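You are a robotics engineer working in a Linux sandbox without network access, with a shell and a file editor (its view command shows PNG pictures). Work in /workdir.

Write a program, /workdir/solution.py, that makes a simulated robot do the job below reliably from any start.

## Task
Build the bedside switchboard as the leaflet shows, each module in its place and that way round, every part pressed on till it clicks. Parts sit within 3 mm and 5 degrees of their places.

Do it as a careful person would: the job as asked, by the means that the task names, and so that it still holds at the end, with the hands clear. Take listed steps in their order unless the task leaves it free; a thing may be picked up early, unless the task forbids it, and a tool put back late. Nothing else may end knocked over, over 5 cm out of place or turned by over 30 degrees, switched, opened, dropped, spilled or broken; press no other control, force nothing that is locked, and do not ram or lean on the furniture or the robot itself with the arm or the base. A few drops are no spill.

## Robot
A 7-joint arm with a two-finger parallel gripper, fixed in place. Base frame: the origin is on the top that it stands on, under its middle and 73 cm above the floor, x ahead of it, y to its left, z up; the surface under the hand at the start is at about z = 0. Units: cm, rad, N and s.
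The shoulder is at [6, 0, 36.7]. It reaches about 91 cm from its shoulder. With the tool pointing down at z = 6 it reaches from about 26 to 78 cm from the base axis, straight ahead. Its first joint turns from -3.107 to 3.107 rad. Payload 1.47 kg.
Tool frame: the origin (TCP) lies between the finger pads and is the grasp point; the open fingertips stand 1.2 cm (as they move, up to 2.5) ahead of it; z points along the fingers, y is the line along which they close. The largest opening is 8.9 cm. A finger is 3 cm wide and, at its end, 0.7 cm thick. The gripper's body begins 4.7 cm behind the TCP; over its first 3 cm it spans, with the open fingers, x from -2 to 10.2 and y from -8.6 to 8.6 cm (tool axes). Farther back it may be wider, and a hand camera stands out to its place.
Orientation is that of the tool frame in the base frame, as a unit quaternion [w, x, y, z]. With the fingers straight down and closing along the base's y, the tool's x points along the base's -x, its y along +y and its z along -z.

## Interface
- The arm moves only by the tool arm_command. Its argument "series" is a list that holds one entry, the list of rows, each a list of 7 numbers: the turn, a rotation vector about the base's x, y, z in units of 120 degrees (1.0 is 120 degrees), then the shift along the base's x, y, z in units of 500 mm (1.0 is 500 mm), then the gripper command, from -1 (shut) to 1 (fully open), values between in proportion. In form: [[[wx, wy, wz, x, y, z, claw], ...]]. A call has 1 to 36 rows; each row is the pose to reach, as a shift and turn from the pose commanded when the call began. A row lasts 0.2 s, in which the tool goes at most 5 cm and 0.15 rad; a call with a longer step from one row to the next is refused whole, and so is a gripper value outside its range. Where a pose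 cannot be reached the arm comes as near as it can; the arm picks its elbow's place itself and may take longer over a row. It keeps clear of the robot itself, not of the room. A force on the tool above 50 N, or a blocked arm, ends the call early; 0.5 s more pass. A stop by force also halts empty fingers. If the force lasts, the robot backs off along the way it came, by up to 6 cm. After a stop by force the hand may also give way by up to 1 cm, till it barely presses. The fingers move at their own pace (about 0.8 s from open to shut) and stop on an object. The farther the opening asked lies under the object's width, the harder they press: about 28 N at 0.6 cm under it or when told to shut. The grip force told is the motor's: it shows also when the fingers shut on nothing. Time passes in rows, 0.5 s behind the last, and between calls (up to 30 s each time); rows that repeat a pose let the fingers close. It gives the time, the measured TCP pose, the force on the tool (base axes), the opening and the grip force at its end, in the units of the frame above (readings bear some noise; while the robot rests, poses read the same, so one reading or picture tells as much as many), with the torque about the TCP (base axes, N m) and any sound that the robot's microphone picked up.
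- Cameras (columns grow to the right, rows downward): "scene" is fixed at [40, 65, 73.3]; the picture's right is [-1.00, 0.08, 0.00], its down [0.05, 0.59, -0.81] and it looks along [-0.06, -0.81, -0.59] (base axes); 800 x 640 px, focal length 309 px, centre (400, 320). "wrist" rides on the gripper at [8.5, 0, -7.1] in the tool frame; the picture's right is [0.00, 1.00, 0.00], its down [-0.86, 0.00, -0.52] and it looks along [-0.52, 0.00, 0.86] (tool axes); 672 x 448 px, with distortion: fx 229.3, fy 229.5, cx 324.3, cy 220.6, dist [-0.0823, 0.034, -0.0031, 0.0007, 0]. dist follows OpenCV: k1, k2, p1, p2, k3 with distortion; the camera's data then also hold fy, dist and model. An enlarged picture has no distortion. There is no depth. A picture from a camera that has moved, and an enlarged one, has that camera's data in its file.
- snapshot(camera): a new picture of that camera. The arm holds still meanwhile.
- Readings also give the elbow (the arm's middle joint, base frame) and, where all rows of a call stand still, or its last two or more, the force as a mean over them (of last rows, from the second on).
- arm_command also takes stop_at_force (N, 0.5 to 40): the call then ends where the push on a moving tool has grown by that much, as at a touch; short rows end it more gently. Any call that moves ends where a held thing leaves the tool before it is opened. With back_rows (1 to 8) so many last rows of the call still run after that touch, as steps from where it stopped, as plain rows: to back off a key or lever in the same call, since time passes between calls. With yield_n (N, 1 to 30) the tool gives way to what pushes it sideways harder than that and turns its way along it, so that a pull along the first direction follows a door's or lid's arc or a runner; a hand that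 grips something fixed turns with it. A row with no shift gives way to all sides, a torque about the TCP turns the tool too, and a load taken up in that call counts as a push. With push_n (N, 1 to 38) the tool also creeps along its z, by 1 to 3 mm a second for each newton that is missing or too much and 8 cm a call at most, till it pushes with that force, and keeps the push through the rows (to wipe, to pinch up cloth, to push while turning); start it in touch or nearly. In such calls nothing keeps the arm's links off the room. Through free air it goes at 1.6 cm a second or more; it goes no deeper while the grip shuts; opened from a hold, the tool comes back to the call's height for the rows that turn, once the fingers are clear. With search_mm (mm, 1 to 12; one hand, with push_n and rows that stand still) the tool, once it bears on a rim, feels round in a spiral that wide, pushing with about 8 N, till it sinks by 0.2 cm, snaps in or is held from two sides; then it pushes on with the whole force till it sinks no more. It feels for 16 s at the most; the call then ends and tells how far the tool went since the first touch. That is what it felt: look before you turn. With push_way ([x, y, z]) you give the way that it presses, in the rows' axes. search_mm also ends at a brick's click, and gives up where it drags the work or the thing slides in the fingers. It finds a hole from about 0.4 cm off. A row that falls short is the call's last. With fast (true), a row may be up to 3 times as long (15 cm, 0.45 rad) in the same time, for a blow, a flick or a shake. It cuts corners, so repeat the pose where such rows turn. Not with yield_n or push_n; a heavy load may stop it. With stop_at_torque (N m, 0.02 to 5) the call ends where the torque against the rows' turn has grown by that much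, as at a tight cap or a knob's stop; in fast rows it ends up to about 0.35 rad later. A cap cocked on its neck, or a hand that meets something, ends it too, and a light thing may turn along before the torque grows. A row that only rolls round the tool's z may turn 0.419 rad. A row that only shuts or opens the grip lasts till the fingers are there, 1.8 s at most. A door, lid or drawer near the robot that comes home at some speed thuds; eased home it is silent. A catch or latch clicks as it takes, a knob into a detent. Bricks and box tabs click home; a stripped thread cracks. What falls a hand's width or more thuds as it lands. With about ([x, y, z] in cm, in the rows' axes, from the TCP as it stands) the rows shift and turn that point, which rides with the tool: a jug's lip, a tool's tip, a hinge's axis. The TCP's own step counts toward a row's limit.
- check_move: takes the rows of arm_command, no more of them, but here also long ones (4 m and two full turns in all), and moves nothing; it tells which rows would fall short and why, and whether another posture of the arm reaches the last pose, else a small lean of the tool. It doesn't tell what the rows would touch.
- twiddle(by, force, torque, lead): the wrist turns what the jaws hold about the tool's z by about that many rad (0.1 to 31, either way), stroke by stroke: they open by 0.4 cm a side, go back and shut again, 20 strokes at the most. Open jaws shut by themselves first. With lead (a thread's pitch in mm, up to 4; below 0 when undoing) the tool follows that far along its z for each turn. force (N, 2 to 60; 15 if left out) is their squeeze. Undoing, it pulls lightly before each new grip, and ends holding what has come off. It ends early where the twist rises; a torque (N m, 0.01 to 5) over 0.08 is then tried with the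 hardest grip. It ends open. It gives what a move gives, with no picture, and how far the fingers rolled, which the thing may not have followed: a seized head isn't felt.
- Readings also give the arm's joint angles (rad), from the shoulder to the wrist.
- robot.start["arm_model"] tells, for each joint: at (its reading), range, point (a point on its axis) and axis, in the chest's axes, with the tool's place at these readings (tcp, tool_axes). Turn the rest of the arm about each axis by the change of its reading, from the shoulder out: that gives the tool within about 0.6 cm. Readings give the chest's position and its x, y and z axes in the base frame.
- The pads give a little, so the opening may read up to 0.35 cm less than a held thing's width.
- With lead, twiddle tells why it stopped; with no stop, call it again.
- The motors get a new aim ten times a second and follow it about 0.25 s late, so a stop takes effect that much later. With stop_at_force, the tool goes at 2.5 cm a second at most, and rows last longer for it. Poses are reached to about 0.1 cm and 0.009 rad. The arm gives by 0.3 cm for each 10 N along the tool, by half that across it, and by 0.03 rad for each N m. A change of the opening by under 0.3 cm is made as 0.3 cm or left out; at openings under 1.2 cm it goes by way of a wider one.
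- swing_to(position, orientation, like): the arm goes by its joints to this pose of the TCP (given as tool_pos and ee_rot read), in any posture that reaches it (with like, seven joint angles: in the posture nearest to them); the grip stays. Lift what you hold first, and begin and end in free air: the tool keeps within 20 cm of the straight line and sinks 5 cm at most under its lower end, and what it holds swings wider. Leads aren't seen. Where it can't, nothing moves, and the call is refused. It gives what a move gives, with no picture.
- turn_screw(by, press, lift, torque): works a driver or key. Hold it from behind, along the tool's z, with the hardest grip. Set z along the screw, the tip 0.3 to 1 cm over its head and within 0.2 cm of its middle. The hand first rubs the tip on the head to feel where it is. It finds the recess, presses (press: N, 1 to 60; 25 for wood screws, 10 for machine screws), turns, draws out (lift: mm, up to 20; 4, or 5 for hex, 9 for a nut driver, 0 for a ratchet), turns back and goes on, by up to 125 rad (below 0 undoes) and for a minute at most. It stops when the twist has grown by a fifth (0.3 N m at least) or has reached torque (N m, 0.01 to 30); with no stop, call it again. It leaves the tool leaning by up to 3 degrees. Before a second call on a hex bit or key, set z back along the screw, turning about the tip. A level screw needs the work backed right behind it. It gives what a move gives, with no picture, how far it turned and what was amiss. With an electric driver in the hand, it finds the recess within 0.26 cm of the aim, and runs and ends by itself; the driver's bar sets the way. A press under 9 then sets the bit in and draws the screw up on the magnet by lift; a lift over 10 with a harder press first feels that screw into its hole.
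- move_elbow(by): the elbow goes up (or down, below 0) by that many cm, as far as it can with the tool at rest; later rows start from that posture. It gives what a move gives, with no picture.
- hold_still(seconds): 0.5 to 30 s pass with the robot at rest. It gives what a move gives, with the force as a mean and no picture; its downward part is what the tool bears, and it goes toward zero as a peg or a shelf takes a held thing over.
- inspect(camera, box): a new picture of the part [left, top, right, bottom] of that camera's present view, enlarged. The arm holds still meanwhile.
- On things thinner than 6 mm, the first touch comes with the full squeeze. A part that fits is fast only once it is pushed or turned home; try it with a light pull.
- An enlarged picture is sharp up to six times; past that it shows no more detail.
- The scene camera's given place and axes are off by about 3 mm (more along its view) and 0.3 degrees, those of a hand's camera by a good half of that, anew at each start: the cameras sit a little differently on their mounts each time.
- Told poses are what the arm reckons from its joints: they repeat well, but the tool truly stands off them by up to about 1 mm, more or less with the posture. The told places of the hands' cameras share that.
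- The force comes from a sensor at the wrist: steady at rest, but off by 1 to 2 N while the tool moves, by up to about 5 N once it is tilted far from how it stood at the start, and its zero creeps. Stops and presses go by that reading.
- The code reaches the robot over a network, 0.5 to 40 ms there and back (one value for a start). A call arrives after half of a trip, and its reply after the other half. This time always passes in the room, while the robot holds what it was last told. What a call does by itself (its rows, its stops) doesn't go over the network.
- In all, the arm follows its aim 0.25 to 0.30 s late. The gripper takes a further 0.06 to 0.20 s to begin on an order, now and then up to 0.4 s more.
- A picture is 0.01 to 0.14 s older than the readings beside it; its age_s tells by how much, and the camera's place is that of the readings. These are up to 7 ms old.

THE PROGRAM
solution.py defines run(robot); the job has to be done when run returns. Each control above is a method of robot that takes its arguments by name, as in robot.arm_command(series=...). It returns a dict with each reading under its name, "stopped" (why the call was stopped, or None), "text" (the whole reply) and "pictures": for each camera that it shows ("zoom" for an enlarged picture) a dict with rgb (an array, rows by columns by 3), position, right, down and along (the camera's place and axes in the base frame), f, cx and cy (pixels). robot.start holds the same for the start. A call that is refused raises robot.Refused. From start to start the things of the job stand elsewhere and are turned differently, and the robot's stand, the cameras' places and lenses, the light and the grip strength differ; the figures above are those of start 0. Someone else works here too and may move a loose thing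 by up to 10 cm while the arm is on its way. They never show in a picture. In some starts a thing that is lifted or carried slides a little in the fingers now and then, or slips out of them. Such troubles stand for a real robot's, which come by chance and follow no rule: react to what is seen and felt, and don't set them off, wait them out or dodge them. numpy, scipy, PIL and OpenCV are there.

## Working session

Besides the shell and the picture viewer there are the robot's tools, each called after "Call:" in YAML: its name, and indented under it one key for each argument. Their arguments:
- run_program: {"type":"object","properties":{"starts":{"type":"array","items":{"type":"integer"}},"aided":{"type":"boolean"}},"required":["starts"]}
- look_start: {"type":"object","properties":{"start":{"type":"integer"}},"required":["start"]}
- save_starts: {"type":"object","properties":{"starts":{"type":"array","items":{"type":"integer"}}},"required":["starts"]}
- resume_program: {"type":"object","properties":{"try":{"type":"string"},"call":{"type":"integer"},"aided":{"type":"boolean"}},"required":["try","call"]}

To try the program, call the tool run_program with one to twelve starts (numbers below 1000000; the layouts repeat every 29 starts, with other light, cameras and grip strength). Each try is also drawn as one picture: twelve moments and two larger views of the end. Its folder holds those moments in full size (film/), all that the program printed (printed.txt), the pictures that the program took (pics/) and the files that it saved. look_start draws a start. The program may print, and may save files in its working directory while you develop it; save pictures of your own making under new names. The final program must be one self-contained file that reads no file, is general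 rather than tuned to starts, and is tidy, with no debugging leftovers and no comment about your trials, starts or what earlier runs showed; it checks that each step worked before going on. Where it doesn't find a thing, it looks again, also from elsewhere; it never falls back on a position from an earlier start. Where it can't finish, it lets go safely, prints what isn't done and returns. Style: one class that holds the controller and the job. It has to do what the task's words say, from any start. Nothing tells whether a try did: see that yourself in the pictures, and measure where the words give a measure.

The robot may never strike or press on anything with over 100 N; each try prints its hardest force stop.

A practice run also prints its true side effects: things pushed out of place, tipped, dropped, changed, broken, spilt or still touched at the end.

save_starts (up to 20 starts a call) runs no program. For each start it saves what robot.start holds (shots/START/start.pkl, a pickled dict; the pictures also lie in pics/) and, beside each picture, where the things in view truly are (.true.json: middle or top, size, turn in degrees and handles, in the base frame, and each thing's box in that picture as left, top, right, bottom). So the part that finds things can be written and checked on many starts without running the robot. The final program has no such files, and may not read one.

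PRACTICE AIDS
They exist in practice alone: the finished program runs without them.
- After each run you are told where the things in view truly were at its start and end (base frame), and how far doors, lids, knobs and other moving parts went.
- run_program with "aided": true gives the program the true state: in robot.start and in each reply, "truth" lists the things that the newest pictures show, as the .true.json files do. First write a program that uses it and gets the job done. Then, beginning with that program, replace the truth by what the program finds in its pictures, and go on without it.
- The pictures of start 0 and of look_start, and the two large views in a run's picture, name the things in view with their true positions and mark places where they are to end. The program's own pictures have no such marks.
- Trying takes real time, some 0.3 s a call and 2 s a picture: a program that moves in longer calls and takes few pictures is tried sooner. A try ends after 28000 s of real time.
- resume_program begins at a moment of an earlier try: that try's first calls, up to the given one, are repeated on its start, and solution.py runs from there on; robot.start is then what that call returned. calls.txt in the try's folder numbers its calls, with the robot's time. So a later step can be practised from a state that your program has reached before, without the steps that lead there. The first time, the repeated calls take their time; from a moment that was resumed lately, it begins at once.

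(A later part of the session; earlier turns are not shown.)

```bash
cd /workdir; wc -l src/*.py; cat src/0*.py src/10_geom.py
```

```text
  343 src/10_geom.py
  103 src/15_parts.py
  529 src/20_vision.py
  225 src/25_plan.py
  686 src/30_robot.py
 1886 total
"""Builds the bedside switchboard: grid frame, eleven modules, cover plate and two knobs.

Lengths are in cm and angles in rad. A pose is a 4 x 4 matrix. A block is a box given as five
rows: its middle, its three axes and its half sizes. Most functions take whole batches of them.
"""
from contextlib import suppress
from functools import cache
from types import SimpleNamespace

import cv2
import numpy as np
from scipy import ndimage
from scipy.optimize import linear_sum_assignment
from scipy.sparse.csgraph import dijkstra
from scipy.spatial.transform import Rotation

# ---------------------------------------------------------------------------------- geometry

X, Y, Z = np.eye(3)


def unit(v):
    return v / np.maximum(np.linalg.norm(v, axis=-1, keepdims=True), 1e-9)


def turn(vector):
    """The pose that turns by a rotation vector."""
    vector = np.asarray(vector, float)
    T = np.tile(np.eye(4), vector.shape[:-1] + (1, 1))
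    T[..., :3, :3] = Rotation.from_rotvec(vector.reshape(-1, 3)).as_matrix().reshape(vector.shape + (3,))
    return T


def spin(axis, angle):
    return turn(np.multiply.outer(angle, axis))


def shift(vector):
    vector = np.asarray(vector, float)
    T = np.tile(np.eye(4), vector.shape[:-1] + (1, 1))
    T[..., :3, 3] = vector
    return T


def inverse(T):
    back = np.zeros_like(T)
    back[..., :3, :3] = np.swapaxes(T[..., :3, :3], -1, -2)
    back[..., :3, 3] = -(T[..., None, :3, 3] @ T[..., :3, :3])[..., 0, :]
    back[..., 3, 3] = 1
    return back


def rotation_vector(T):
    return Rotation.from_matrix(T[..., :3, :3].reshape(-1, 3, 3)).as_rotvec().reshape(T.shape[:-2] + (3,))


def carry(T, points):
    """Points (n, 3) as the poses T carry them."""
    return np.asarray(points, float) @ np.swapaxes(T[..., :3, :3], -1, -2) + T[..., None, :3, 3]


def at(T, point):
    return T[..., :3, :3] @ np.asarray(point, float) + T[..., :3, 3]


def heading(T):
    return np.arctan2(T[..., 1, 0], T[..., 0, 0])


def wrapped(angle):
    return (angle + np.pi) % (2 * np.pi) - np.pi


def lattice(*axes):
    return np.stack(np.meshgrid(*axes, indexing="ij"), -1).reshape(-1, len(axes)).astype(float)


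def blocks(*spans):
    """Blocks from spans (x0, x1, y0, y1, z0, z1)."""
    s = np.array(spans, float).reshape(-1, 3, 2)
    axes = np.tile(np.eye(3), (len(s), 1, 1))
    return np.concatenate([s.mean(2)[:, None], axes, np.abs(s[:, None, :, 1] - s[:, None, :, 0]) / 2], 1)


def placed(T, B):
    """Blocks (n, 5, 3) as the poses T carry them."""
    out = B @ np.swapaxes(T[..., None, :3, :3], -1, -2)
    out[..., 0, :] += T[..., None, :3, 3]
    out[..., 4, :] = B[:, 4]
    return out


def grown(B, by):
    B = B.copy()
    B[..., 4, :] += by
    return B


def corners(B):
    signs = lattice([-1, 1], [-1, 1], [-1, 1])
    return (B[:, None, 0] + (signs * B[:, None, 4]) @ B[:, 1:4]).reshape(-1, 3)


def in_blocks(points, B):
    """Points (..., 3) in the frame of each block: (..., n, 3)."""
    flat = B[:, 1:4].reshape(-1, 3)
    return (points @ flat.T).reshape(points.shape[:-1] + (len(B), 3)) - (B[:, 1:4] @ B[:, 0, :, None])[..., 0]


def distance(points, B):
    """Signed distance of points (..., 3) from each block: (..., n)."""
    over = np.abs(in_blocks(points, B)) - B[:, 4]
    return np.linalg.norm(np.maximum(over, 0), axis=-1) + np.minimum(over.max(-1), 0)


def separation(A, B):
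    """The widest gap between pairs of blocks along any separating axis; below 0 they overlap."""
    R = A[:, 1:4] @ B[:, 1:4].transpose(0, 2, 1)
    t = (A[:, 1:4] @ (B[:, 0] - A[:, 0])[..., None])[..., 0]
    a, b, Q = A[:, 4], B[:, 4], np.abs(R)
    by_a = np.abs(t) - a - (Q @ b[..., None])[..., 0]
    by_b = np.abs((t[:, None] @ R)[:, 0]) - b - (a[:, None] @ Q)[:, 0]
    i, j = [1, 2, 0], [2, 0, 1]
    by_edges = (np.abs(t[:, j, None] * R[:, i] - t[:, i, None] * R[:, j]) - a[:, i, None] * Q[:, j]
                - a[:, j, None] * Q[:, i] - b[:, None, i] * Q[:, :, j] - b[:, None, j] * Q[:, :, i] - 1e-4)
    by_edges = by_edges / np.sqrt(np.maximum(1 - R * R, 1e-6))
    return np.concatenate([by_a, by_b, by_edges.reshape(-1, 9)], 1).max(1)


def clearance(T, moving, fixed, limit=3.0):
    """For each pose, the gap between the blocks it carries and the fixed ones, up to a limit."""
    T = T.reshape(-1, 4, 4)
    gap = np.full(len(T), float(limit))
    radius = np.linalg.norm(moving[:, 4], axis=1)
    if len(T):
        reach = (np.linalg.norm(moving[:, 0], axis=1) + radius).max() + limit
        middle = T[:, :3, 3].mean(0)
        fixed = fixed[distance(middle, fixed) < reach + np.linalg.norm(T[:, :3, 3] - middle, axis=1).max()]
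    if len(T) and len(fixed):
        A = placed(T, moving)
        n, m, k = np.nonzero(distance(A[:, :, 0], fixed) < radius[:, None] + limit)
        np.minimum.at(gap, n, separation(A[n, m], fixed[k]))
    return gap


def hidden(points, eye, B):
    """Which points a block hides from the eye."""
    if not len(B):
        return np.zeros(points.shape[:-1], bool)
    start = in_blocks(points, B)
    way = in_blocks(np.asarray(eye, float), B) - start
    way[np.abs(way) < 1e-9] = 1e-9
    a, b = (-B[:, 4] - start) / way, (B[:, 4] - start) / way
    return (np.minimum(np.maximum(a, b).min(-1), 1) > np.maximum(np.minimum(a, b).max(-1), 0)).any(-1)


# ---------------------------------------------------------------------------------- the robot

LINKS = np.array([[6, 0, 36.7], [0, 0, 0], [0, 0, 29.3], [5.25, 0, 0], [-7.75, 0, 34.25],
                  [0, 0, 0], [-7.6, 0, 9.7], [0, 0, 15.0]])
SHOULDER = LINKS[0]
LOW = np.array([-2.6, -0.95, -1.3, 0.44, -2.4, -1.2, -3.0])
HIGH = np.array([2.6, 1.9, 1.3, 3.13, 2.4, 2.3, 3.0])
DOWN = np.diag([-1.0, 1, -1, 1])
CAMERA = np.array([[0, -0.8564, -0.5164, 8.5], [1, 0, 0, 0], [0, -0.5164, 0.8564, -7.1], [0, 0, 0, 1]])
WIDEST, CRAMPED = 8.88, 2.9
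POLE = blocks((-14, -7, 13, 20, 10, 110))
STAND = np.concatenate([
    blocks((-13.8, 14.05, -13.7, 21.6, 6.6, 10.3), (-1, 12.4, -6.4, 6.4, 10, 11.5), (1, 11, -5, 5, 10, 30), (0, 12, -7, 7, 27, 43)),
    POLE, placed(spin(Z, np.arange(4) * np.pi / 4), blocks((-12.6, 12.6, -5.2, 5.2, 0, 7)))[:, 0]])
KEEP_OUT = placed(shift(6 * X) @ spin(Z, np.arange(4) * np.pi / 4), blocks((-8.3, 8.3, -3.45, 3.45, 10, 43)))[:, 0]


def lead(opening):
    """How far the fingertips stand ahead of the TCP."""
    return float(np.interp(opening, [0, 0.8, 2.2, 4.4, 6.7, 8.9], [2.45, 2.52, 2.53, 2.39, 1.99, 1.27]))


def fingers(opening, shut=None):
    """Both fingers and their links; with shut, all that the pads sweep between the two openings."""
    shut = opening if shut is None else shut
    y, tip = opening / 2, lead(opening)
    one = [(-1.52, 1.52, shut / 2, y + 0.7, tip - 4.3, max(tip, lead(shut))),
           (-0.9, 0.9, y, y + 1.45, tip - 4.5, tip - 0.95), (-1.5, 1.5, y, y + 1.9, tip - 5.6, tip - 3.9),
           (-1.1, 1.1, y, y + 3.6, tip - 8, tip - 5.2), (-0.9, 0.9, y, 6.1 + 0.6 * y, -9, tip - 6.3)]
    return blocks(*one, *[(a, b, -c, -d, e, f) for a, b, c, d, e, f in one])


HAND = np.concatenate([
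    blocks((-2.4, 3.1, -5.3, 5.3, -8.4, -4.7), (-3.9, 3.9, -5.3, 5.3, -19.5, -8.4), (-5.8, -3, -2.8, 2.8, -12.3, -8.2)),
    placed(CAMERA, blocks((-1.6, 1.6, -1.5, 1.5, -3.0, 0.0), (-0.7, 0.7, -1, 7.5, -3.2, -1.0)))])


def hand(opening, shut=None):
    return np.concatenate([fingers(opening, shut), HAND])


def arm(q):
    """For joint angles (n, 7): the tool's poses, and a point on each joint's axis and that axis."""
    x, y, z = (np.tile(v, (len(q), 1)) for v in (X, Y, Z))
    p, points, axes = 0, [], []
    for i, link in enumerate(LINKS):
        p = p + x * link[0] + y * link[1] + z * link[2]
        if i == 7:
            break
        c, s = np.cos(q[:, i, None]), np.sin(q[:, i, None])
        points.append(p)
        axes.append(y if i % 2 else z)
        x, y, z = (c * x - s * z, y, s * x + c * z) if i % 2 else (c * x + s * y, c * y - s * x, z)
    T = shift(p)
    T[:, :3, :3] = np.stack([-x, -y, z], 2)
    return T, np.stack(points, 1), np.stack(axes, 1)


def settle_joints(T, q, rounds=18):
    """Joint angles for the poses T, sought from q on, and whether they reach them."""
    q = np.clip(q, LOW, HIGH)
    ease = np.array([1, 1, 0.25, 1, 1, 1, 1])
    for k in range(rounds + 1):
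        now, points, axes = arm(q)
        error = np.concatenate([(T - now)[:, :3, 3] / 25, rotation_vector(T @ inverse(now))], 1)
        if k == rounds:
            break
        J = np.concatenate([np.cross(axes, now[:, None, :3, 3] - points) / 25, axes], 2)
        pull = (J @ error[..., None])[..., 0]
        free = ease * ~(((q <= LOW) & (pull < 0)) | ((q >= HIGH) & (pull > 0)))
        J = J * free[..., None]
        damping = 2e-5 + 0.05 * (error ** 2).sum(1)[:, None, None]
        step = free * (J @ np.linalg.solve(J.transpose(0, 2, 1) @ J + damping * np.eye(6), error[..., None]))[..., 0]
        q = np.clip(q + step / np.maximum(1, np.abs(step).max(1, keepdims=True) / 0.5), LOW, HIGH)
    return q, np.linalg.norm(error, axis=1) < 2e-3


def posture_guess(T, flipped):
    """Joint angles with the elbow up that come near the poses T, the wrist flipped or not."""
    q = np.zeros((len(T), 7))
    behind = at(T, [0, 0, -24.7]) - SHOULDER
    wrist = behind - 7.6 * unit(behind * [1, 1, 0])
    upper, fore = np.hypot(5.25, 29.3), np.hypot(7.75, 34.25)
    for _ in range(3):
        out, far = np.hypot(wrist[:, 0], wrist[:, 1]), np.clip(np.linalg.norm(wrist, axis=1), 14, 64.6)
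        q[:, 0] = np.arctan2(wrist[:, 1], wrist[:, 0])
        q[:, 1] = np.arctan2(out, wrist[:, 2]) - np.arccos((upper ** 2 + far ** 2 - fore ** 2) / (2 * upper * far)) - 0.177
        q[:, 3] = np.arccos((far ** 2 - upper ** 2 - fore ** 2) / (2 * upper * fore)) + 0.4
        forearm = spin(Z, q[:, 0]) @ spin(Y, q[:, 1] + q[:, 3])
        M = forearm.transpose(0, 2, 1)[:, :3, :3] @ (T[:, :3, :3] * [-1, -1, 1])
        sign = -1 if flipped else 1
        q[:, 4] = np.arctan2(sign * M[:, 1, 2], sign * M[:, 0, 2])
        q[:, 5] = sign * np.arccos(np.clip(M[:, 2, 2], -1, 1))
        q[:, 6] = np.arctan2(sign * M[:, 2, 1], -sign * M[:, 2, 0])
        wrist = 0.3 * wrist + 0.7 * (behind + 7.6 * (T @ spin(Z, np.pi - q[:, 6]))[:, :3, 0])
    return q


def hand_clearance(T, moving, fixed, limit=3.0):
    """The gap to the blocks and the stand. The zone that the robot keeps clear round its column is a margin in itself."""
    return np.minimum(clearance(T, moving, np.concatenate([STAND, fixed]), limit), 8 * clearance(T, moving, KEEP_OUT, limit / 8))


def arm_clearance(q, fixed):
    """The gap between the arm's links, taken as balls, and the blocks."""
    _, points, axes = arm(q)
    elbow, wrist = points[:, 3], points[:, 5]
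    balls = [(0.5 * (points[:, 1] + elbow), 8), (elbow, 9), (wrist - 28 * axes[:, 4], 6), (wrist - 19 * axes[:, 4], 5.5),
             (wrist - 9 * axes[:, 4], 5.5), (wrist, 6), (points[:, 6] - 8 * axes[:, 6], 5), (points[:, 6], 4)]
    middles, radii = np.stack([b[0] for b in balls], 1), np.array([b[1] for b in balls])
    gap = np.minimum((distance(middles, fixed).min(2) - radii).min(1), distance(elbow, POLE)[:, 0] - 4.5)
    return np.minimum(gap, (distance(middles[:, 3:], STAND).min(2) - radii[3:]).min(1))


def awkwardness(q):
    """A cost for postures near the joints' limits, with the elbow near the pole or with the wrist twisted."""
    room = np.minimum(q - LOW, HIGH - q)
    twist = 0.25 * np.abs(q[:, 4]) + 0.8 * np.abs(q[:, 2]) + 2 * np.clip(0.4 - q[:, 5], 0, 0.5)
    return (np.maximum(0, 0.3 - room) * 4).sum(1) + twist + 0.3 * np.maximum(0, 11.5 - distance(arm(q)[1][:, 3], POLE)[:, 0])


def postures(T, fixed, near):
    """The best posture for each pose and its cost, which is infinite where there is none."""
    q, cost = np.zeros((len(T), 7)), np.full(len(T), np.inf)
    sought = np.flatnonzero(np.linalg.norm(at(T, [0, 0, -24.7]) - SHOULDER, axis=1) < 72.5)
    if len(sought):
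        both = np.concatenate([T[sought]] * 2)
        found, reached = settle_joints(both, np.concatenate([posture_guess(T[sought], f) for f in (False, True)]))
        price = awkwardness(found)
        price[~reached | (price > CRAMPED) | (arm_clearance(found, fixed) < 1.0)] = np.inf
        price += 0.35 * np.abs(found - near).max(1)
        best = price.reshape(2, -1).argmin(0) * len(sought) + np.arange(len(sought))
        q[sought], cost[sought] = found[best], price[best]
    return q, cost


def sweep(start, end):
    """The postures that a swing passes through."""
    return np.linspace(start, end, int(np.abs(end - start).max() / 0.035) + 2)


def shortest_way(stops, passable):
    """The stops on a short way from the first posture to the second, or None. Legs are tested only when needed."""
    lengths = np.linalg.norm((stops[:, None] - stops) * [1.5, 1.5, 1, 1, 0.6, 0.6, 0.4], axis=2)
    costs, proven = 0.7 + lengths + 0.15 * lengths ** 2, set()
    for _ in range(costs.size):
        before, way = dijkstra(costs, indices=1, return_predecessors=True)[1], [0]
        if before[0] < 0:
            break
        for _ in stops:
            way += [before[way[-1]]] if way[-1] != 1 else []
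        for leg in set(zip(way, way[1:])) - proven:
            if not passable(*stops[list(leg)]):
                costs[leg] = costs[leg[::-1]] = np.inf
                break
            proven.add(leg)
        else:
            return stops[way[1:]]
    return None


def route(start, goal, moving, fixed):
    """Postures to swing through from start to goal, clear of the fixed blocks, or None."""
    def gaps(q):
        return np.minimum(hand_clearance(arm(q)[0], moving, fixed), arm_clearance(q, fixed) + 1)

    def free(q):
        away = np.linalg.norm(arm(q)[0][:, None, :3, 3] - places, axis=2)
        return gaps(q) > np.minimum(2.3, (spare + 0.1 * away).min(1))

    ends = np.array([start, goal])
    places, spare = arm(ends)[0][:, :3, 3], gaps(ends) - 0.25
    if free(sweep(start, goal)).all():
        return [goal]
    bases = np.linspace(start, goal, 5)
    T = arm(bases)[0]
    inward = (42 - np.linalg.norm(T[:, :2, 3], axis=1, keepdims=True)) * unit(T[:, :3, 3] * [1, 1, 0])
    moves = [-7 * T[:, :3, 2]] + [up * Z + draw * inward for up, draw in ((6, 0), (11, 0.3), (15, 0.75), (21, 1))]
    raised = settle_joints((shift(moves) @ T).reshape(-1, 4, 4), np.tile(bases, (len(moves), 1)), 8)[0]
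    chance = np.random.default_rng(0)
    for spread in (0, 0.6, 1, 1.5):
        strays = raised + chance.normal(0, spread * np.array([0.25, 0.2, 0, 0.25, 0.35, 0.35, 0.35]), raised.shape)
        stops = np.clip(np.concatenate([raised[-10:], strays]) if spread else raised, LOW, HIGH)
        way = shortest_way(np.concatenate([ends, stops[free(stops)]]), lambda a, b: free(sweep(a, b)).all())
        if way is not None:
            return way
    return Nonecat: 'src/0*.py': No such file or directory
```

```bash
cd /workdir; cat src/15_parts.py src/25_plan.py
```

```text
# ---------------------------------------------------------------------------------- the things

BOARD_TOP = 1.7
ROOM = blocks((-200, 200, -200, 200, -20, 0), (-41, 41, -14, 18, 0, BOARD_TOP), (-200, 200, 42, 70, 0, 200),
              (61, 90, -200, 200, 0, 200), (-200, 200, 22.5, 45, 53, 200), (-200, 200, 31, 45, 45, 53), (-52, -34, 22.5, 36, 0, 5.5))
NOT_PARTS = blocks((-10, 10, -7.5, 7.5, 1.7, 6.5), (-53, -33, 21, 36, 0, 3))
LEANING = spin(X, 1.103)
UNKNOWN_LEAFLET = placed(shift(18.3 * Y) @ LEANING, blocks((-30, 30, 0, 30, -12, 0)))
UNKNOWN_ROOM = np.concatenate([
    blocks((-200, 200, -200, 200, -20, 12)),
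    placed(spin(Z, np.linspace(-1.6, 1.6, 9)), blocks((50, 90, -90, 90, 45, 200), (52, 90, -90, 90, 0, 22))).reshape(-1, 5, 3)])


def outline(ring, z, up, bevel=0.0, step=0.4, bright=0):
    """Marks along a level edge, whose ring runs anticlockwise round the solid.

    A mark is its place, the two faces' normals, and three numbers: its bevel, whether it also shows
    where both faces are in view, and whether the level face is the brighter side.
    """
    marks = []
    for a, b in zip(ring, np.roll(ring, -1, 0)):
        count = max(1, round(np.linalg.norm(b - a) / step))
        outward = unit(np.array([b[1] - a[1], a[0] - b[0], 0]))
        marks += [[[*(a + s * (b - a)), z], outward, up * Z, [bevel, 1, bright]] for s in np.linspace(0, 1, count + 2)[1:-1]]
    return np.array(marks)


def uprights(ring, heights, bevel=0.0, crease=1):
    """Marks along the upright edges of a prism."""
    sides = np.roll(ring, -1, 0) - ring
    outward = unit(np.column_stack([sides[:, 1], -sides[:, 0], np.zeros(len(ring))]))
    return np.array([[[*ring[i], z], outward[i - 1], outward[i], [bevel, crease, 0]] for i in range(len(ring)) for z in heights])


def oblong(x, y, middle=(0, 0)):
    return np.array([[-x, -y], [x, -y], [x, y], [-x, y]]) + middle


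def circle(radius, count):
    angle = np.arange(count) * 2 * np.pi / count
    return radius * np.column_stack([np.cos(angle), np.sin(angle)])


def shape(solid, *marks):
    return SimpleNamespace(blocks=solid, marks=np.concatenate(marks))


def module(half, *tops):
    """A module, with its origin under the middle of its body."""
    body, cap = oblong(half - 0.1, 2.0), oblong(half, 2.25)
    solid = blocks((0.1 - half, half - 0.1, -2, 2, 0, 2.2), (-half, half, -2.25, 2.25, 2.2, 3.3), *tops)
    return shape(solid, outline(body, 0, -1, 0.2), uprights(body, np.linspace(0.45, 1.9, 5)),
                 outline(cap, 2.2, -1), outline(cap, 3.3, 1, 0.1), uprights(cap, [2.45, 2.7, 2.95]))


PITCH, ROW = 2.3, 3.5
SLOTS = [(x * PITCH, ROW, 1.04) for x in np.arange(6) - 2.5] + [(-2 * PITCH, -ROW, 2.19)] + \
        [(x * PITCH, -ROW, 1.04) for x in np.arange(4) - 0.5]
ORDER = ["indicator", "switch", "switch", "switch", "dimmer", "fan", "socket", "red", "switch", "charger", "blank"]
NARROW, PLATES = set(ORDER) - {"socket"}, ("grid", "cover")
ROCKER, SHAFT = (-0.87, 0.87, -1.9, 1.9, 3.3, 3.6), (-0.3, 0.3, -0.3, 0.3, 3.3, 4.3)
GRID_RIM = np.array([[-10, -7.5], [10, -7.5], [10, 7.5], [-8.25, 7.5], [-8.25, 5.75], [-10, 5.75]])
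SHAPES = {
    "case": shape(blocks((-10, 10, -7.5, -7.2, 0, 4.8), (-10, 10, 7.2, 7.5, 0, 4.8), (-10, -9.7, -7.5, 7.5, 0, 4.8),
                         (9.7, 10, -7.5, 7.5, 0, 4.8), (-10, -8.45, 5.95, 7.5, 0, 5.6), (-8, 8, 0, 8.9, 0, 1.3),
                         (-11.4, 11.4, -6, 6, 0, 1.3)),
                  outline(oblong(10, 7.5), 4.8, 1, step=0.6, bright=1), uprights(oblong(10, 7.5), np.linspace(1, 4.2, 6)),
                  outline(oblong(0.775, 0.775, (-9.225, 6.725)), 5.6, 1)),
    "grid": shape(blocks((-10, 10, -7.5, 7.5, 0, 1.4)), outline(GRID_RIM, 1.4, 1, step=0.6),
                  *[outline(oblong(half, 2.05, (x, y))[::-1], 1.4, 1, step=0.7) for x, y, half in SLOTS]),
    "cover": shape(blocks((-10.45, 10.45, -7.95, 7.95, 0, 1.6)), outline(oblong(10.45, 7.95), 1.6, 1, step=0.6),
                   *[outline(oblong(7, 2.35, (0, y))[::-1], 1.6, 1, step=0.6) for y in (-ROW, ROW)]),
    "knob": shape(blocks((-0.9, 0.9, -0.9, 0.9, 0, 1.5)), outline(circle(0.93, 20), 0, -1),
                  outline(circle(0.93, 20), 1.5, 1, 0.15), uprights(circle(0.93, 20), np.linspace(0.2, 1.2, 5), crease=0)),
    "leaflet": shape(blocks((-21.4, 21.4, 0, 30.2, -12, 0.5)), outline(oblong(21, 14.85, (0, 14.85)), 0, 1, step=0.5, bright=1)),
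    "socket": module(2.25), "charger": module(1.1), "blank": module(1.1), "switch": module(1.1, ROCKER),
    "red": module(1.1, ROCKER), "dimmer": module(1.1, SHAFT), "fan": module(1.1, SHAFT),
    "indicator": module(1.1, (-0.7, 0.7, -1.6, 1.6, 3.3, 3.5))}


def new_part(kind, pose, match=1.0):
    """A thing of the job, with how well it matched the pictures, and how often it has been put down and pressed.

    Its step is its cap's tones less its body's, top the tones of its face, and seam how dark a line runs round that.
    Its misfits are the kinds in whose place it would not click.
    """
    return SimpleNamespace(kind=kind, pose=pose, match=match, moves=0, tries=0, step=None, top=None, seam=None, misfits=[])


def look_of(kind):
    """The kind whose outline a part is sought by."""
    return "blank" if kind in NARROW else kind


def middle_of(kind):
    solid = corners(SHAPES[kind].blocks[:2])
    return (solid.min(0) + solid.max(0)) / 2


def solid_of(part):
    return placed(part.pose, SHAPES[part.kind].blocks)


# ---------------------------------------------------------------------------------- planning

BACK, LIFT, RISE = 5.0, 4.5, 5.5


def closing(axis):
    """The turn of a tool that points down a part's z, or along its x, and closes along the given axis of it."""
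    return [DOWN @ spin(Z, np.pi / 2), DOWN, spin(X, np.pi / 2)][axis]


def likenesses(part):
    """The poses that a part can't be told from."""
    count = {"knob": 24, "socket": 1, "grid": 1}.get(part.kind, 2)
    return part.pose @ spin(Z, np.arange(count) * 2 * np.pi / count)


@cache
def loose_grips(kind):
    """Ways to hold a small part from any side: for each pair of faces the width, and tool poses and costs by direction."""
    solid = SHAPES[kind].blocks
    if kind == "knob":
        slabs = [(1, blocks((-0.3, 0.3, -0.94, 0.94, 0, 1.5))[0], 0), (2, blocks((-0.6, 0.6, -0.6, 0.6, 0, 1.5))[0], 0.5)]
    else:
        top = 3.3 if kind in ("dimmer", "fan") else corners(solid)[:, 2].max()
        slabs = [(1, solid[1], 0), (1, solid[0], 0.6), (0, solid[1], 0.2), (2, blocks((-0.8, 0.8, -1.8, 1.8, 0, top))[0], 0.8)]
    across, depth = lattice(np.arange(-8, 9) * 0.25, np.arange(-5, 12) * 0.2).T
    directions, grips = np.linspace(0, 2 * np.pi, 96 if kind == "knob" else 48, endpoint=False), []
    for axis, slab, price in slabs:
        width = 2 * slab[4, axis]
        G = shift(slab[0]) @ closing(axis) @ spin(Y, directions)[:, None] \
            @ shift(np.column_stack([across, 0 * depth, depth - lead(width)]))

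        def covered(block, margin):
            spots = np.insert(lattice(*[np.linspace(-0.92, 0.92, 11)] * 2), axis, 0, 1) * block[4] + block[0]
            spots = carry(inverse(G).astype(np.float32), spots)
            return ((np.abs(spots[..., 0]) < 1.5 + margin) & (spots[..., 2] < lead(width) + margin)).mean(2)

        firm = covered(slab, -0.1) / min(0.85, 0.5 / np.delete(slab[4], axis).prod())
        cost = np.where(firm > 0.35, 3 * np.maximum(1 - firm, 0) ** 2 + 0.1 * np.abs(across) + 0.03 * depth + price, np.inf)
        for block in solid[solid[:, 0, axis] + solid[:, 4, axis] > slab[0, axis] + slab[4, axis] + 0.05]:
            cost[covered(block, 0.25) > 0] = np.inf
        grips.append((width, np.concatenate([G, G @ spin(Z, np.pi)]), np.concatenate([cost, cost])))
    return grips


def setting_grips(kind):
    """The width held and the tool poses, in a part's frame, with which it is set in its place, and their costs."""
    if kind == "grid":
        width, tips = 4.84, [shift([0, y, 0.5]) @ closing(0) for y in (-3.2, 3.2)]
    elif kind == "cover":
        width, tips = 2.3, [shift([0, 0, 0.9]) @ closing(1)]
    elif kind == "knob":
        width, tips = 1.88, [shift([0, 0, 0.45]) @ closing(1)]
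    else:
        width, tips = 4.5, [shift([0 if kind == "socket" else 0.55, 0, 2.5]) @ closing(1)]
    leans = np.array([0, -0.15, 0.15, -0.3, 0.3] if kind in PLATES else [0])
    G = (np.array(tips)[:, None] @ spin(Y, leans)).reshape(-1, 4, 4) @ shift(-lead(width) * Z)
    return width, np.concatenate([G, G @ spin(Z, np.pi)]), np.tile(8 * np.abs(leans), 2 * len(tips))


def access(T, width, play, fixed, near):
    """For tool poses at a part of this width: the postures a little way back along the fingers, and the costs.

    The cost is infinite where the hand can't get there, or can't lift the part.
    """
    q, cost = np.zeros((len(T), 7)), np.where(T[:, 2, 2] < -0.3, 4 * np.maximum(T[:, 2, 2] + 0.6, 0), np.inf)
    for back, shut in ((0, width), (2, None), (BACK, None)):
        some = np.flatnonzero(np.isfinite(cost))
        moving = np.concatenate([fingers(width + play, shut), grown(HAND, 0.3 * (play > 1))])
        for batch in np.array_split(some, len(some) // 1000 + 1):
            gap = hand_clearance(T[batch] @ shift(-back * Z), moving, fixed, 1.2)
            cost[batch] += np.where(gap > 0.1, 0.4 * (1.2 - gap) ** 2, np.inf)
    some = np.flatnonzero(np.isfinite(cost))
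    there, price = postures(T[some], fixed, near)
    cost[some] += price
    some, there = some[np.isfinite(price)], there[np.isfinite(price)]
    if len(some):
        for away in (shift(0.5 * LIFT * Z) @ T[some], T[some] @ shift(-BACK * Z)):
            q[some], reached = settle_joints(away, there, 8)
            smooth = reached & (np.abs(q[some] - there).max(1) < 0.7) & (awkwardness(q[some]) < CRAMPED)
            cost[some[~smooth | (arm_clearance(q[some], fixed) < 1.0)]] = np.inf
    return q, cost


def plan_setting(part, place, fixed, near):
    """How to take a part as it stands and set it in its place, or None."""
    if part.pose[2, 2] < (0.7 if part.kind in PLATES else 0.99):
        return None
    width, G, price = setting_grips(part.kind)
    there, far_cost = postures(shift(RISE * Z) @ place @ G, fixed, near)
    far_cost[~settle_joints(place @ G, there)[1]] = np.inf
    poses = likenesses(part)
    for play in (1.4, 0.8):
        q, cost = access((poses[:, None] @ G).reshape(-1, 4, 4), width, play, fixed, near)
        cost += np.tile(price + far_cost, len(poses)) + 0.2 * np.abs(q - np.tile(there, (len(poses), 1))).max(1)
        if np.isfinite(cost.min()):
            i, j = divmod(cost.argmin(), len(G))
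            return SimpleNamespace(pose=poses[i], grip=G[j], width=width, play=play, start=q[cost.argmin()], end=there[j])
    return None


def free_spots(site, fixed, origin, count=7):
    """Places with room round them and in easy reach, at which to put a part down, and their costs."""
    cells = lattice(np.arange(-50, 51, 2), np.arange(-30, 15, 2), [0])
    around = ground(cells[:, None] + lattice([-4, 4], [-4, 4], [0]))
    cells[:, 2] = around.max(1)
    points = carry(site, cells)
    things = np.concatenate([STAND, fixed[fixed[:, 4, 0] < 40], placed(site, ROOM[2:])])
    room = distance(points + 1.5 * Z, things).min(1)
    cost = 0.25 * np.maximum(11 - room, 0) + 0.08 * np.maximum(np.abs(np.linalg.norm(points, axis=1) - 47) - 6, 0) \
        + 0.006 * np.linalg.norm(points - origin, axis=1) + 0.3 * (cells[:, 2] == 0) + 0.06 * np.maximum(cells[:, 0] - 33, 0)
    cost[(around.min(1) < around.max(1)) | (room < 4.5)] = np.inf
    spots, costs = [], []
    for _ in range(count):
        best = cost.argmin()
        spots.append(points[best])
        costs.append(cost[best])
        cost[np.linalg.norm(points - points[best], axis=1) < 5] = np.inf
    return np.array(spots), np.array(costs)


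def rests(kind):
    """The turns about its y in which a small part may be let go, with their costs: upright is best, upside down worst."""
    turns = [(0, 0), (np.pi / 2, 4), (-np.pi / 2, 4), (np.pi, 8)]
    if kind == "knob":
        turns += [(s * lean, 3 * lean) for s in (-1, 1) for lean in (0.2, 0.4, 0.6)]
        turns += [(s * (np.pi / 2 + lean), 4 + 3 * lean) for s in (-1, 1) for lean in (0.2, 0.4)]
    return [(shift(-corners(placed(spin(Y, angle), SHAPES[kind].blocks))[:, 2].min() * Z) @ spin(Y, angle), cost)
            for angle, cost in turns]


def headroom(T, width):
    """The height of the hand's lowest corner at the poses T."""
    points = corners(np.concatenate([fingers(width + 1.4, width), grown(HAND, 0.3)])).astype(np.float32)
    return (T[..., 2, :3].astype(np.float32) @ points.T).min(-1) + T[..., 2, 3]


def ways_to_take(part, play, tries, fixed, near):
    """Grips in which the hand can take a small part, each with a turn in which it can put it down, the best first."""
    poses, ways = likenesses(part)[:12 if part.kind == "knob" else 1], []
    floor = corners(solid_of(part))[:, 2].min()
    for width, G, price in loose_grips(part.kind):
        high = np.array([headroom(pose @ G, width) - floor for pose in poses])
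        costs, chosen = [], np.zeros(high.shape, bool)
        for rest, rest_price in rests(part.kind):
            low = np.minimum(high, headroom(rest @ G, width))
            costs.append(np.where(low > 0.16, rest_price * (1 + part.moves) + price + 2 * np.maximum(0.35 - low, 0), np.inf))
            np.put_along_axis(chosen, np.argsort(costs[-1], 2)[..., :4 * tries:4], True, 2)
        i, j, k = np.nonzero(chosen & np.isfinite(costs).any(0))
        q, effort = access(poses[i] @ G[j, k], width, play, fixed, near)
        for (rest, _), cost in zip(rests(part.kind), costs):
            cost = cost[i, j, k] + effort + 1.4 - play
            order = np.argsort(cost)
            for n in order[np.sort(np.unique(j[order], return_index=True)[1])[:4]]:
                if np.isfinite(cost[n]):
                    ways.append(SimpleNamespace(cost=cost[n], pose=poses[i[n]], grip=G[j[n], k[n]], width=width, play=play,
                                                start=q[n], rest=rest))
    return sorted(ways, key=lambda way: way.cost)


def plan_putting(ways, site, fixed, origin, near):
    """The best of the ways, with a place to put the part from which it can be taken again, or None."""
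    points, prices = free_spots(site, fixed, origin)
    stands = (shift(points)[:, None] @ spin(Z, np.arange(12) * np.pi / 6)).reshape(-1, 4, 4)
    again = {lean: np.min([access(stands @ shift(3.2 * Z) @ spin(Y, 0.7 * lean) @ DOWN @ spin(Z, flip), 4.5, 1.4, fixed, near)[1]
                           for flip in (0, np.pi)], 0) for lean in (-1, 0, 1)}
    best = np.inf, None
    for way in ways[:40]:
        if way.cost + prices.min() + 1.5 < best[0]:
            q, cost = access(stands @ way.rest @ way.grip, way.width, 1.4, fixed, way.start)
            lean = 0 if way.rest[2, 2] > 0.7 else np.sign(way.rest[0, 2])
            cost += way.cost + np.repeat(prices, 12) + 0.6 * again[lean]
            if cost.min() < best[0]:
                best, way.goal, way.end = (cost.min(), way), stands[cost.argmin()] @ way.rest, q[cost.argmin()]
    return best[1]


def plan_turning(part, site, fixed, near):
    """How to take a small part and put it down upright, or else nearer to that, or None."""
    for play, tries in ((1.4, 2), (0.8, 5), (0.8, 30)):
        plan = plan_putting(ways_to_take(part, play, tries, fixed, near), site, fixed, part.pose[:3, 3], near)
        if plan:
            return plan
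    return None


def ways_to_rake(part, site, fixed, near):
    """Strokes with which the shut fingers can push a part along, each with how much more open the place is that it gets to."""
    solid, middle = solid_of(part), at(part.pose, middle_of(part.kind))
    tall = np.concatenate([STAND, fixed[fixed[:, 0, 2] + fixed[:, 4, 2] > 2]])
    about, lean, roll, height, aside = lattice(np.arange(16) * np.pi / 8, [0, 0.25, 0.45, 0.65, 0.85, 1.05], np.arange(12) * np.pi / 6,
                                               [0.3, 0.7, 1.1], [-0.9, 0, 0.9]).T
    facing, tips = spin(Z, about) @ spin(Y, lean) @ DOWN @ spin(Z, roll - about), fingers(0)[[0, 1, 5, 6]]
    rise = corners(solid)[:, 2].min() + height - carry(facing, corners(tips))[..., 2].min(1)
    over = shift((middle - lead(0) * facing[:, :3, 2]) * [1, 1, 0] + rise[:, None] * Z) @ facing
    lengths, strokes = np.array([0, 1.3, 2.5, 3.5, 5, 7, 9]), []
    for way in spin(Z, heading(site) + np.arange(16) * np.pi / 8)[:, :3, 0]:
        path = lengths[:, None] * way
        worth = np.minimum(distance(middle + path, tall).min(1), 12) + 0.15 * lengths - 0.3 * np.abs(np.linalg.norm(middle + path, axis=1) - 47)
        count = np.cumprod(hand_clearance(shift(path[1:] + 0.4 * Z), solid, fixed) > 0).sum()
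        if count < 2:
            continue
        T, behind = shift(aside[:, None] * np.cross(Z, way)) @ over, np.arange(6, -0.1, -0.3)[:, None] * way
        gaps = np.array([clearance(shift(-step) @ T, tips, solid, 0.5) for step in behind])
        T, meets = shift(-behind[np.argmax(gaps[1:] < 0.3, 0)]) @ T, gaps.min(0) < -0.5
        T, price = T[meets], (np.abs(aside) + height + 2 * gaps.min(0) + 3 * np.maximum(-facing[:, :3, 2] @ way, 0))[meets]
        q, cost = access(T, 0, 0, np.concatenate([fixed, solid]), near)
        for k in range(1, count + 1):
            some = np.isfinite(cost)
            cost[some] += access(shift(path[k]) @ T[some], 0, 0, fixed, near)[1] / 5
            if k > 1 and np.isfinite(cost).any():
                i = (cost + price).argmin()
                strokes.append(SimpleNamespace(gain=worth[k] - worth[0], begin=T[i], start=q[i], way=path[k]))
    return sorted(strokes, key=lambda stroke: -stroke.gain)


def plan_raking(part, site, fixed, near):
    """How to push a part that can't be gripped to where it can, or else toward the open, or None."""
    strokes = ways_to_rake(part, site, fixed, near)
    for stroke in strokes[:25]:
        if ways_to_take(new_part(part.kind, shift(0.8 * stroke.way) @ part.pose), 1.4, 2, fixed, near):
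            return stroke
    return strokes[0] if strokes and strokes[0].gain > 0 else None
```

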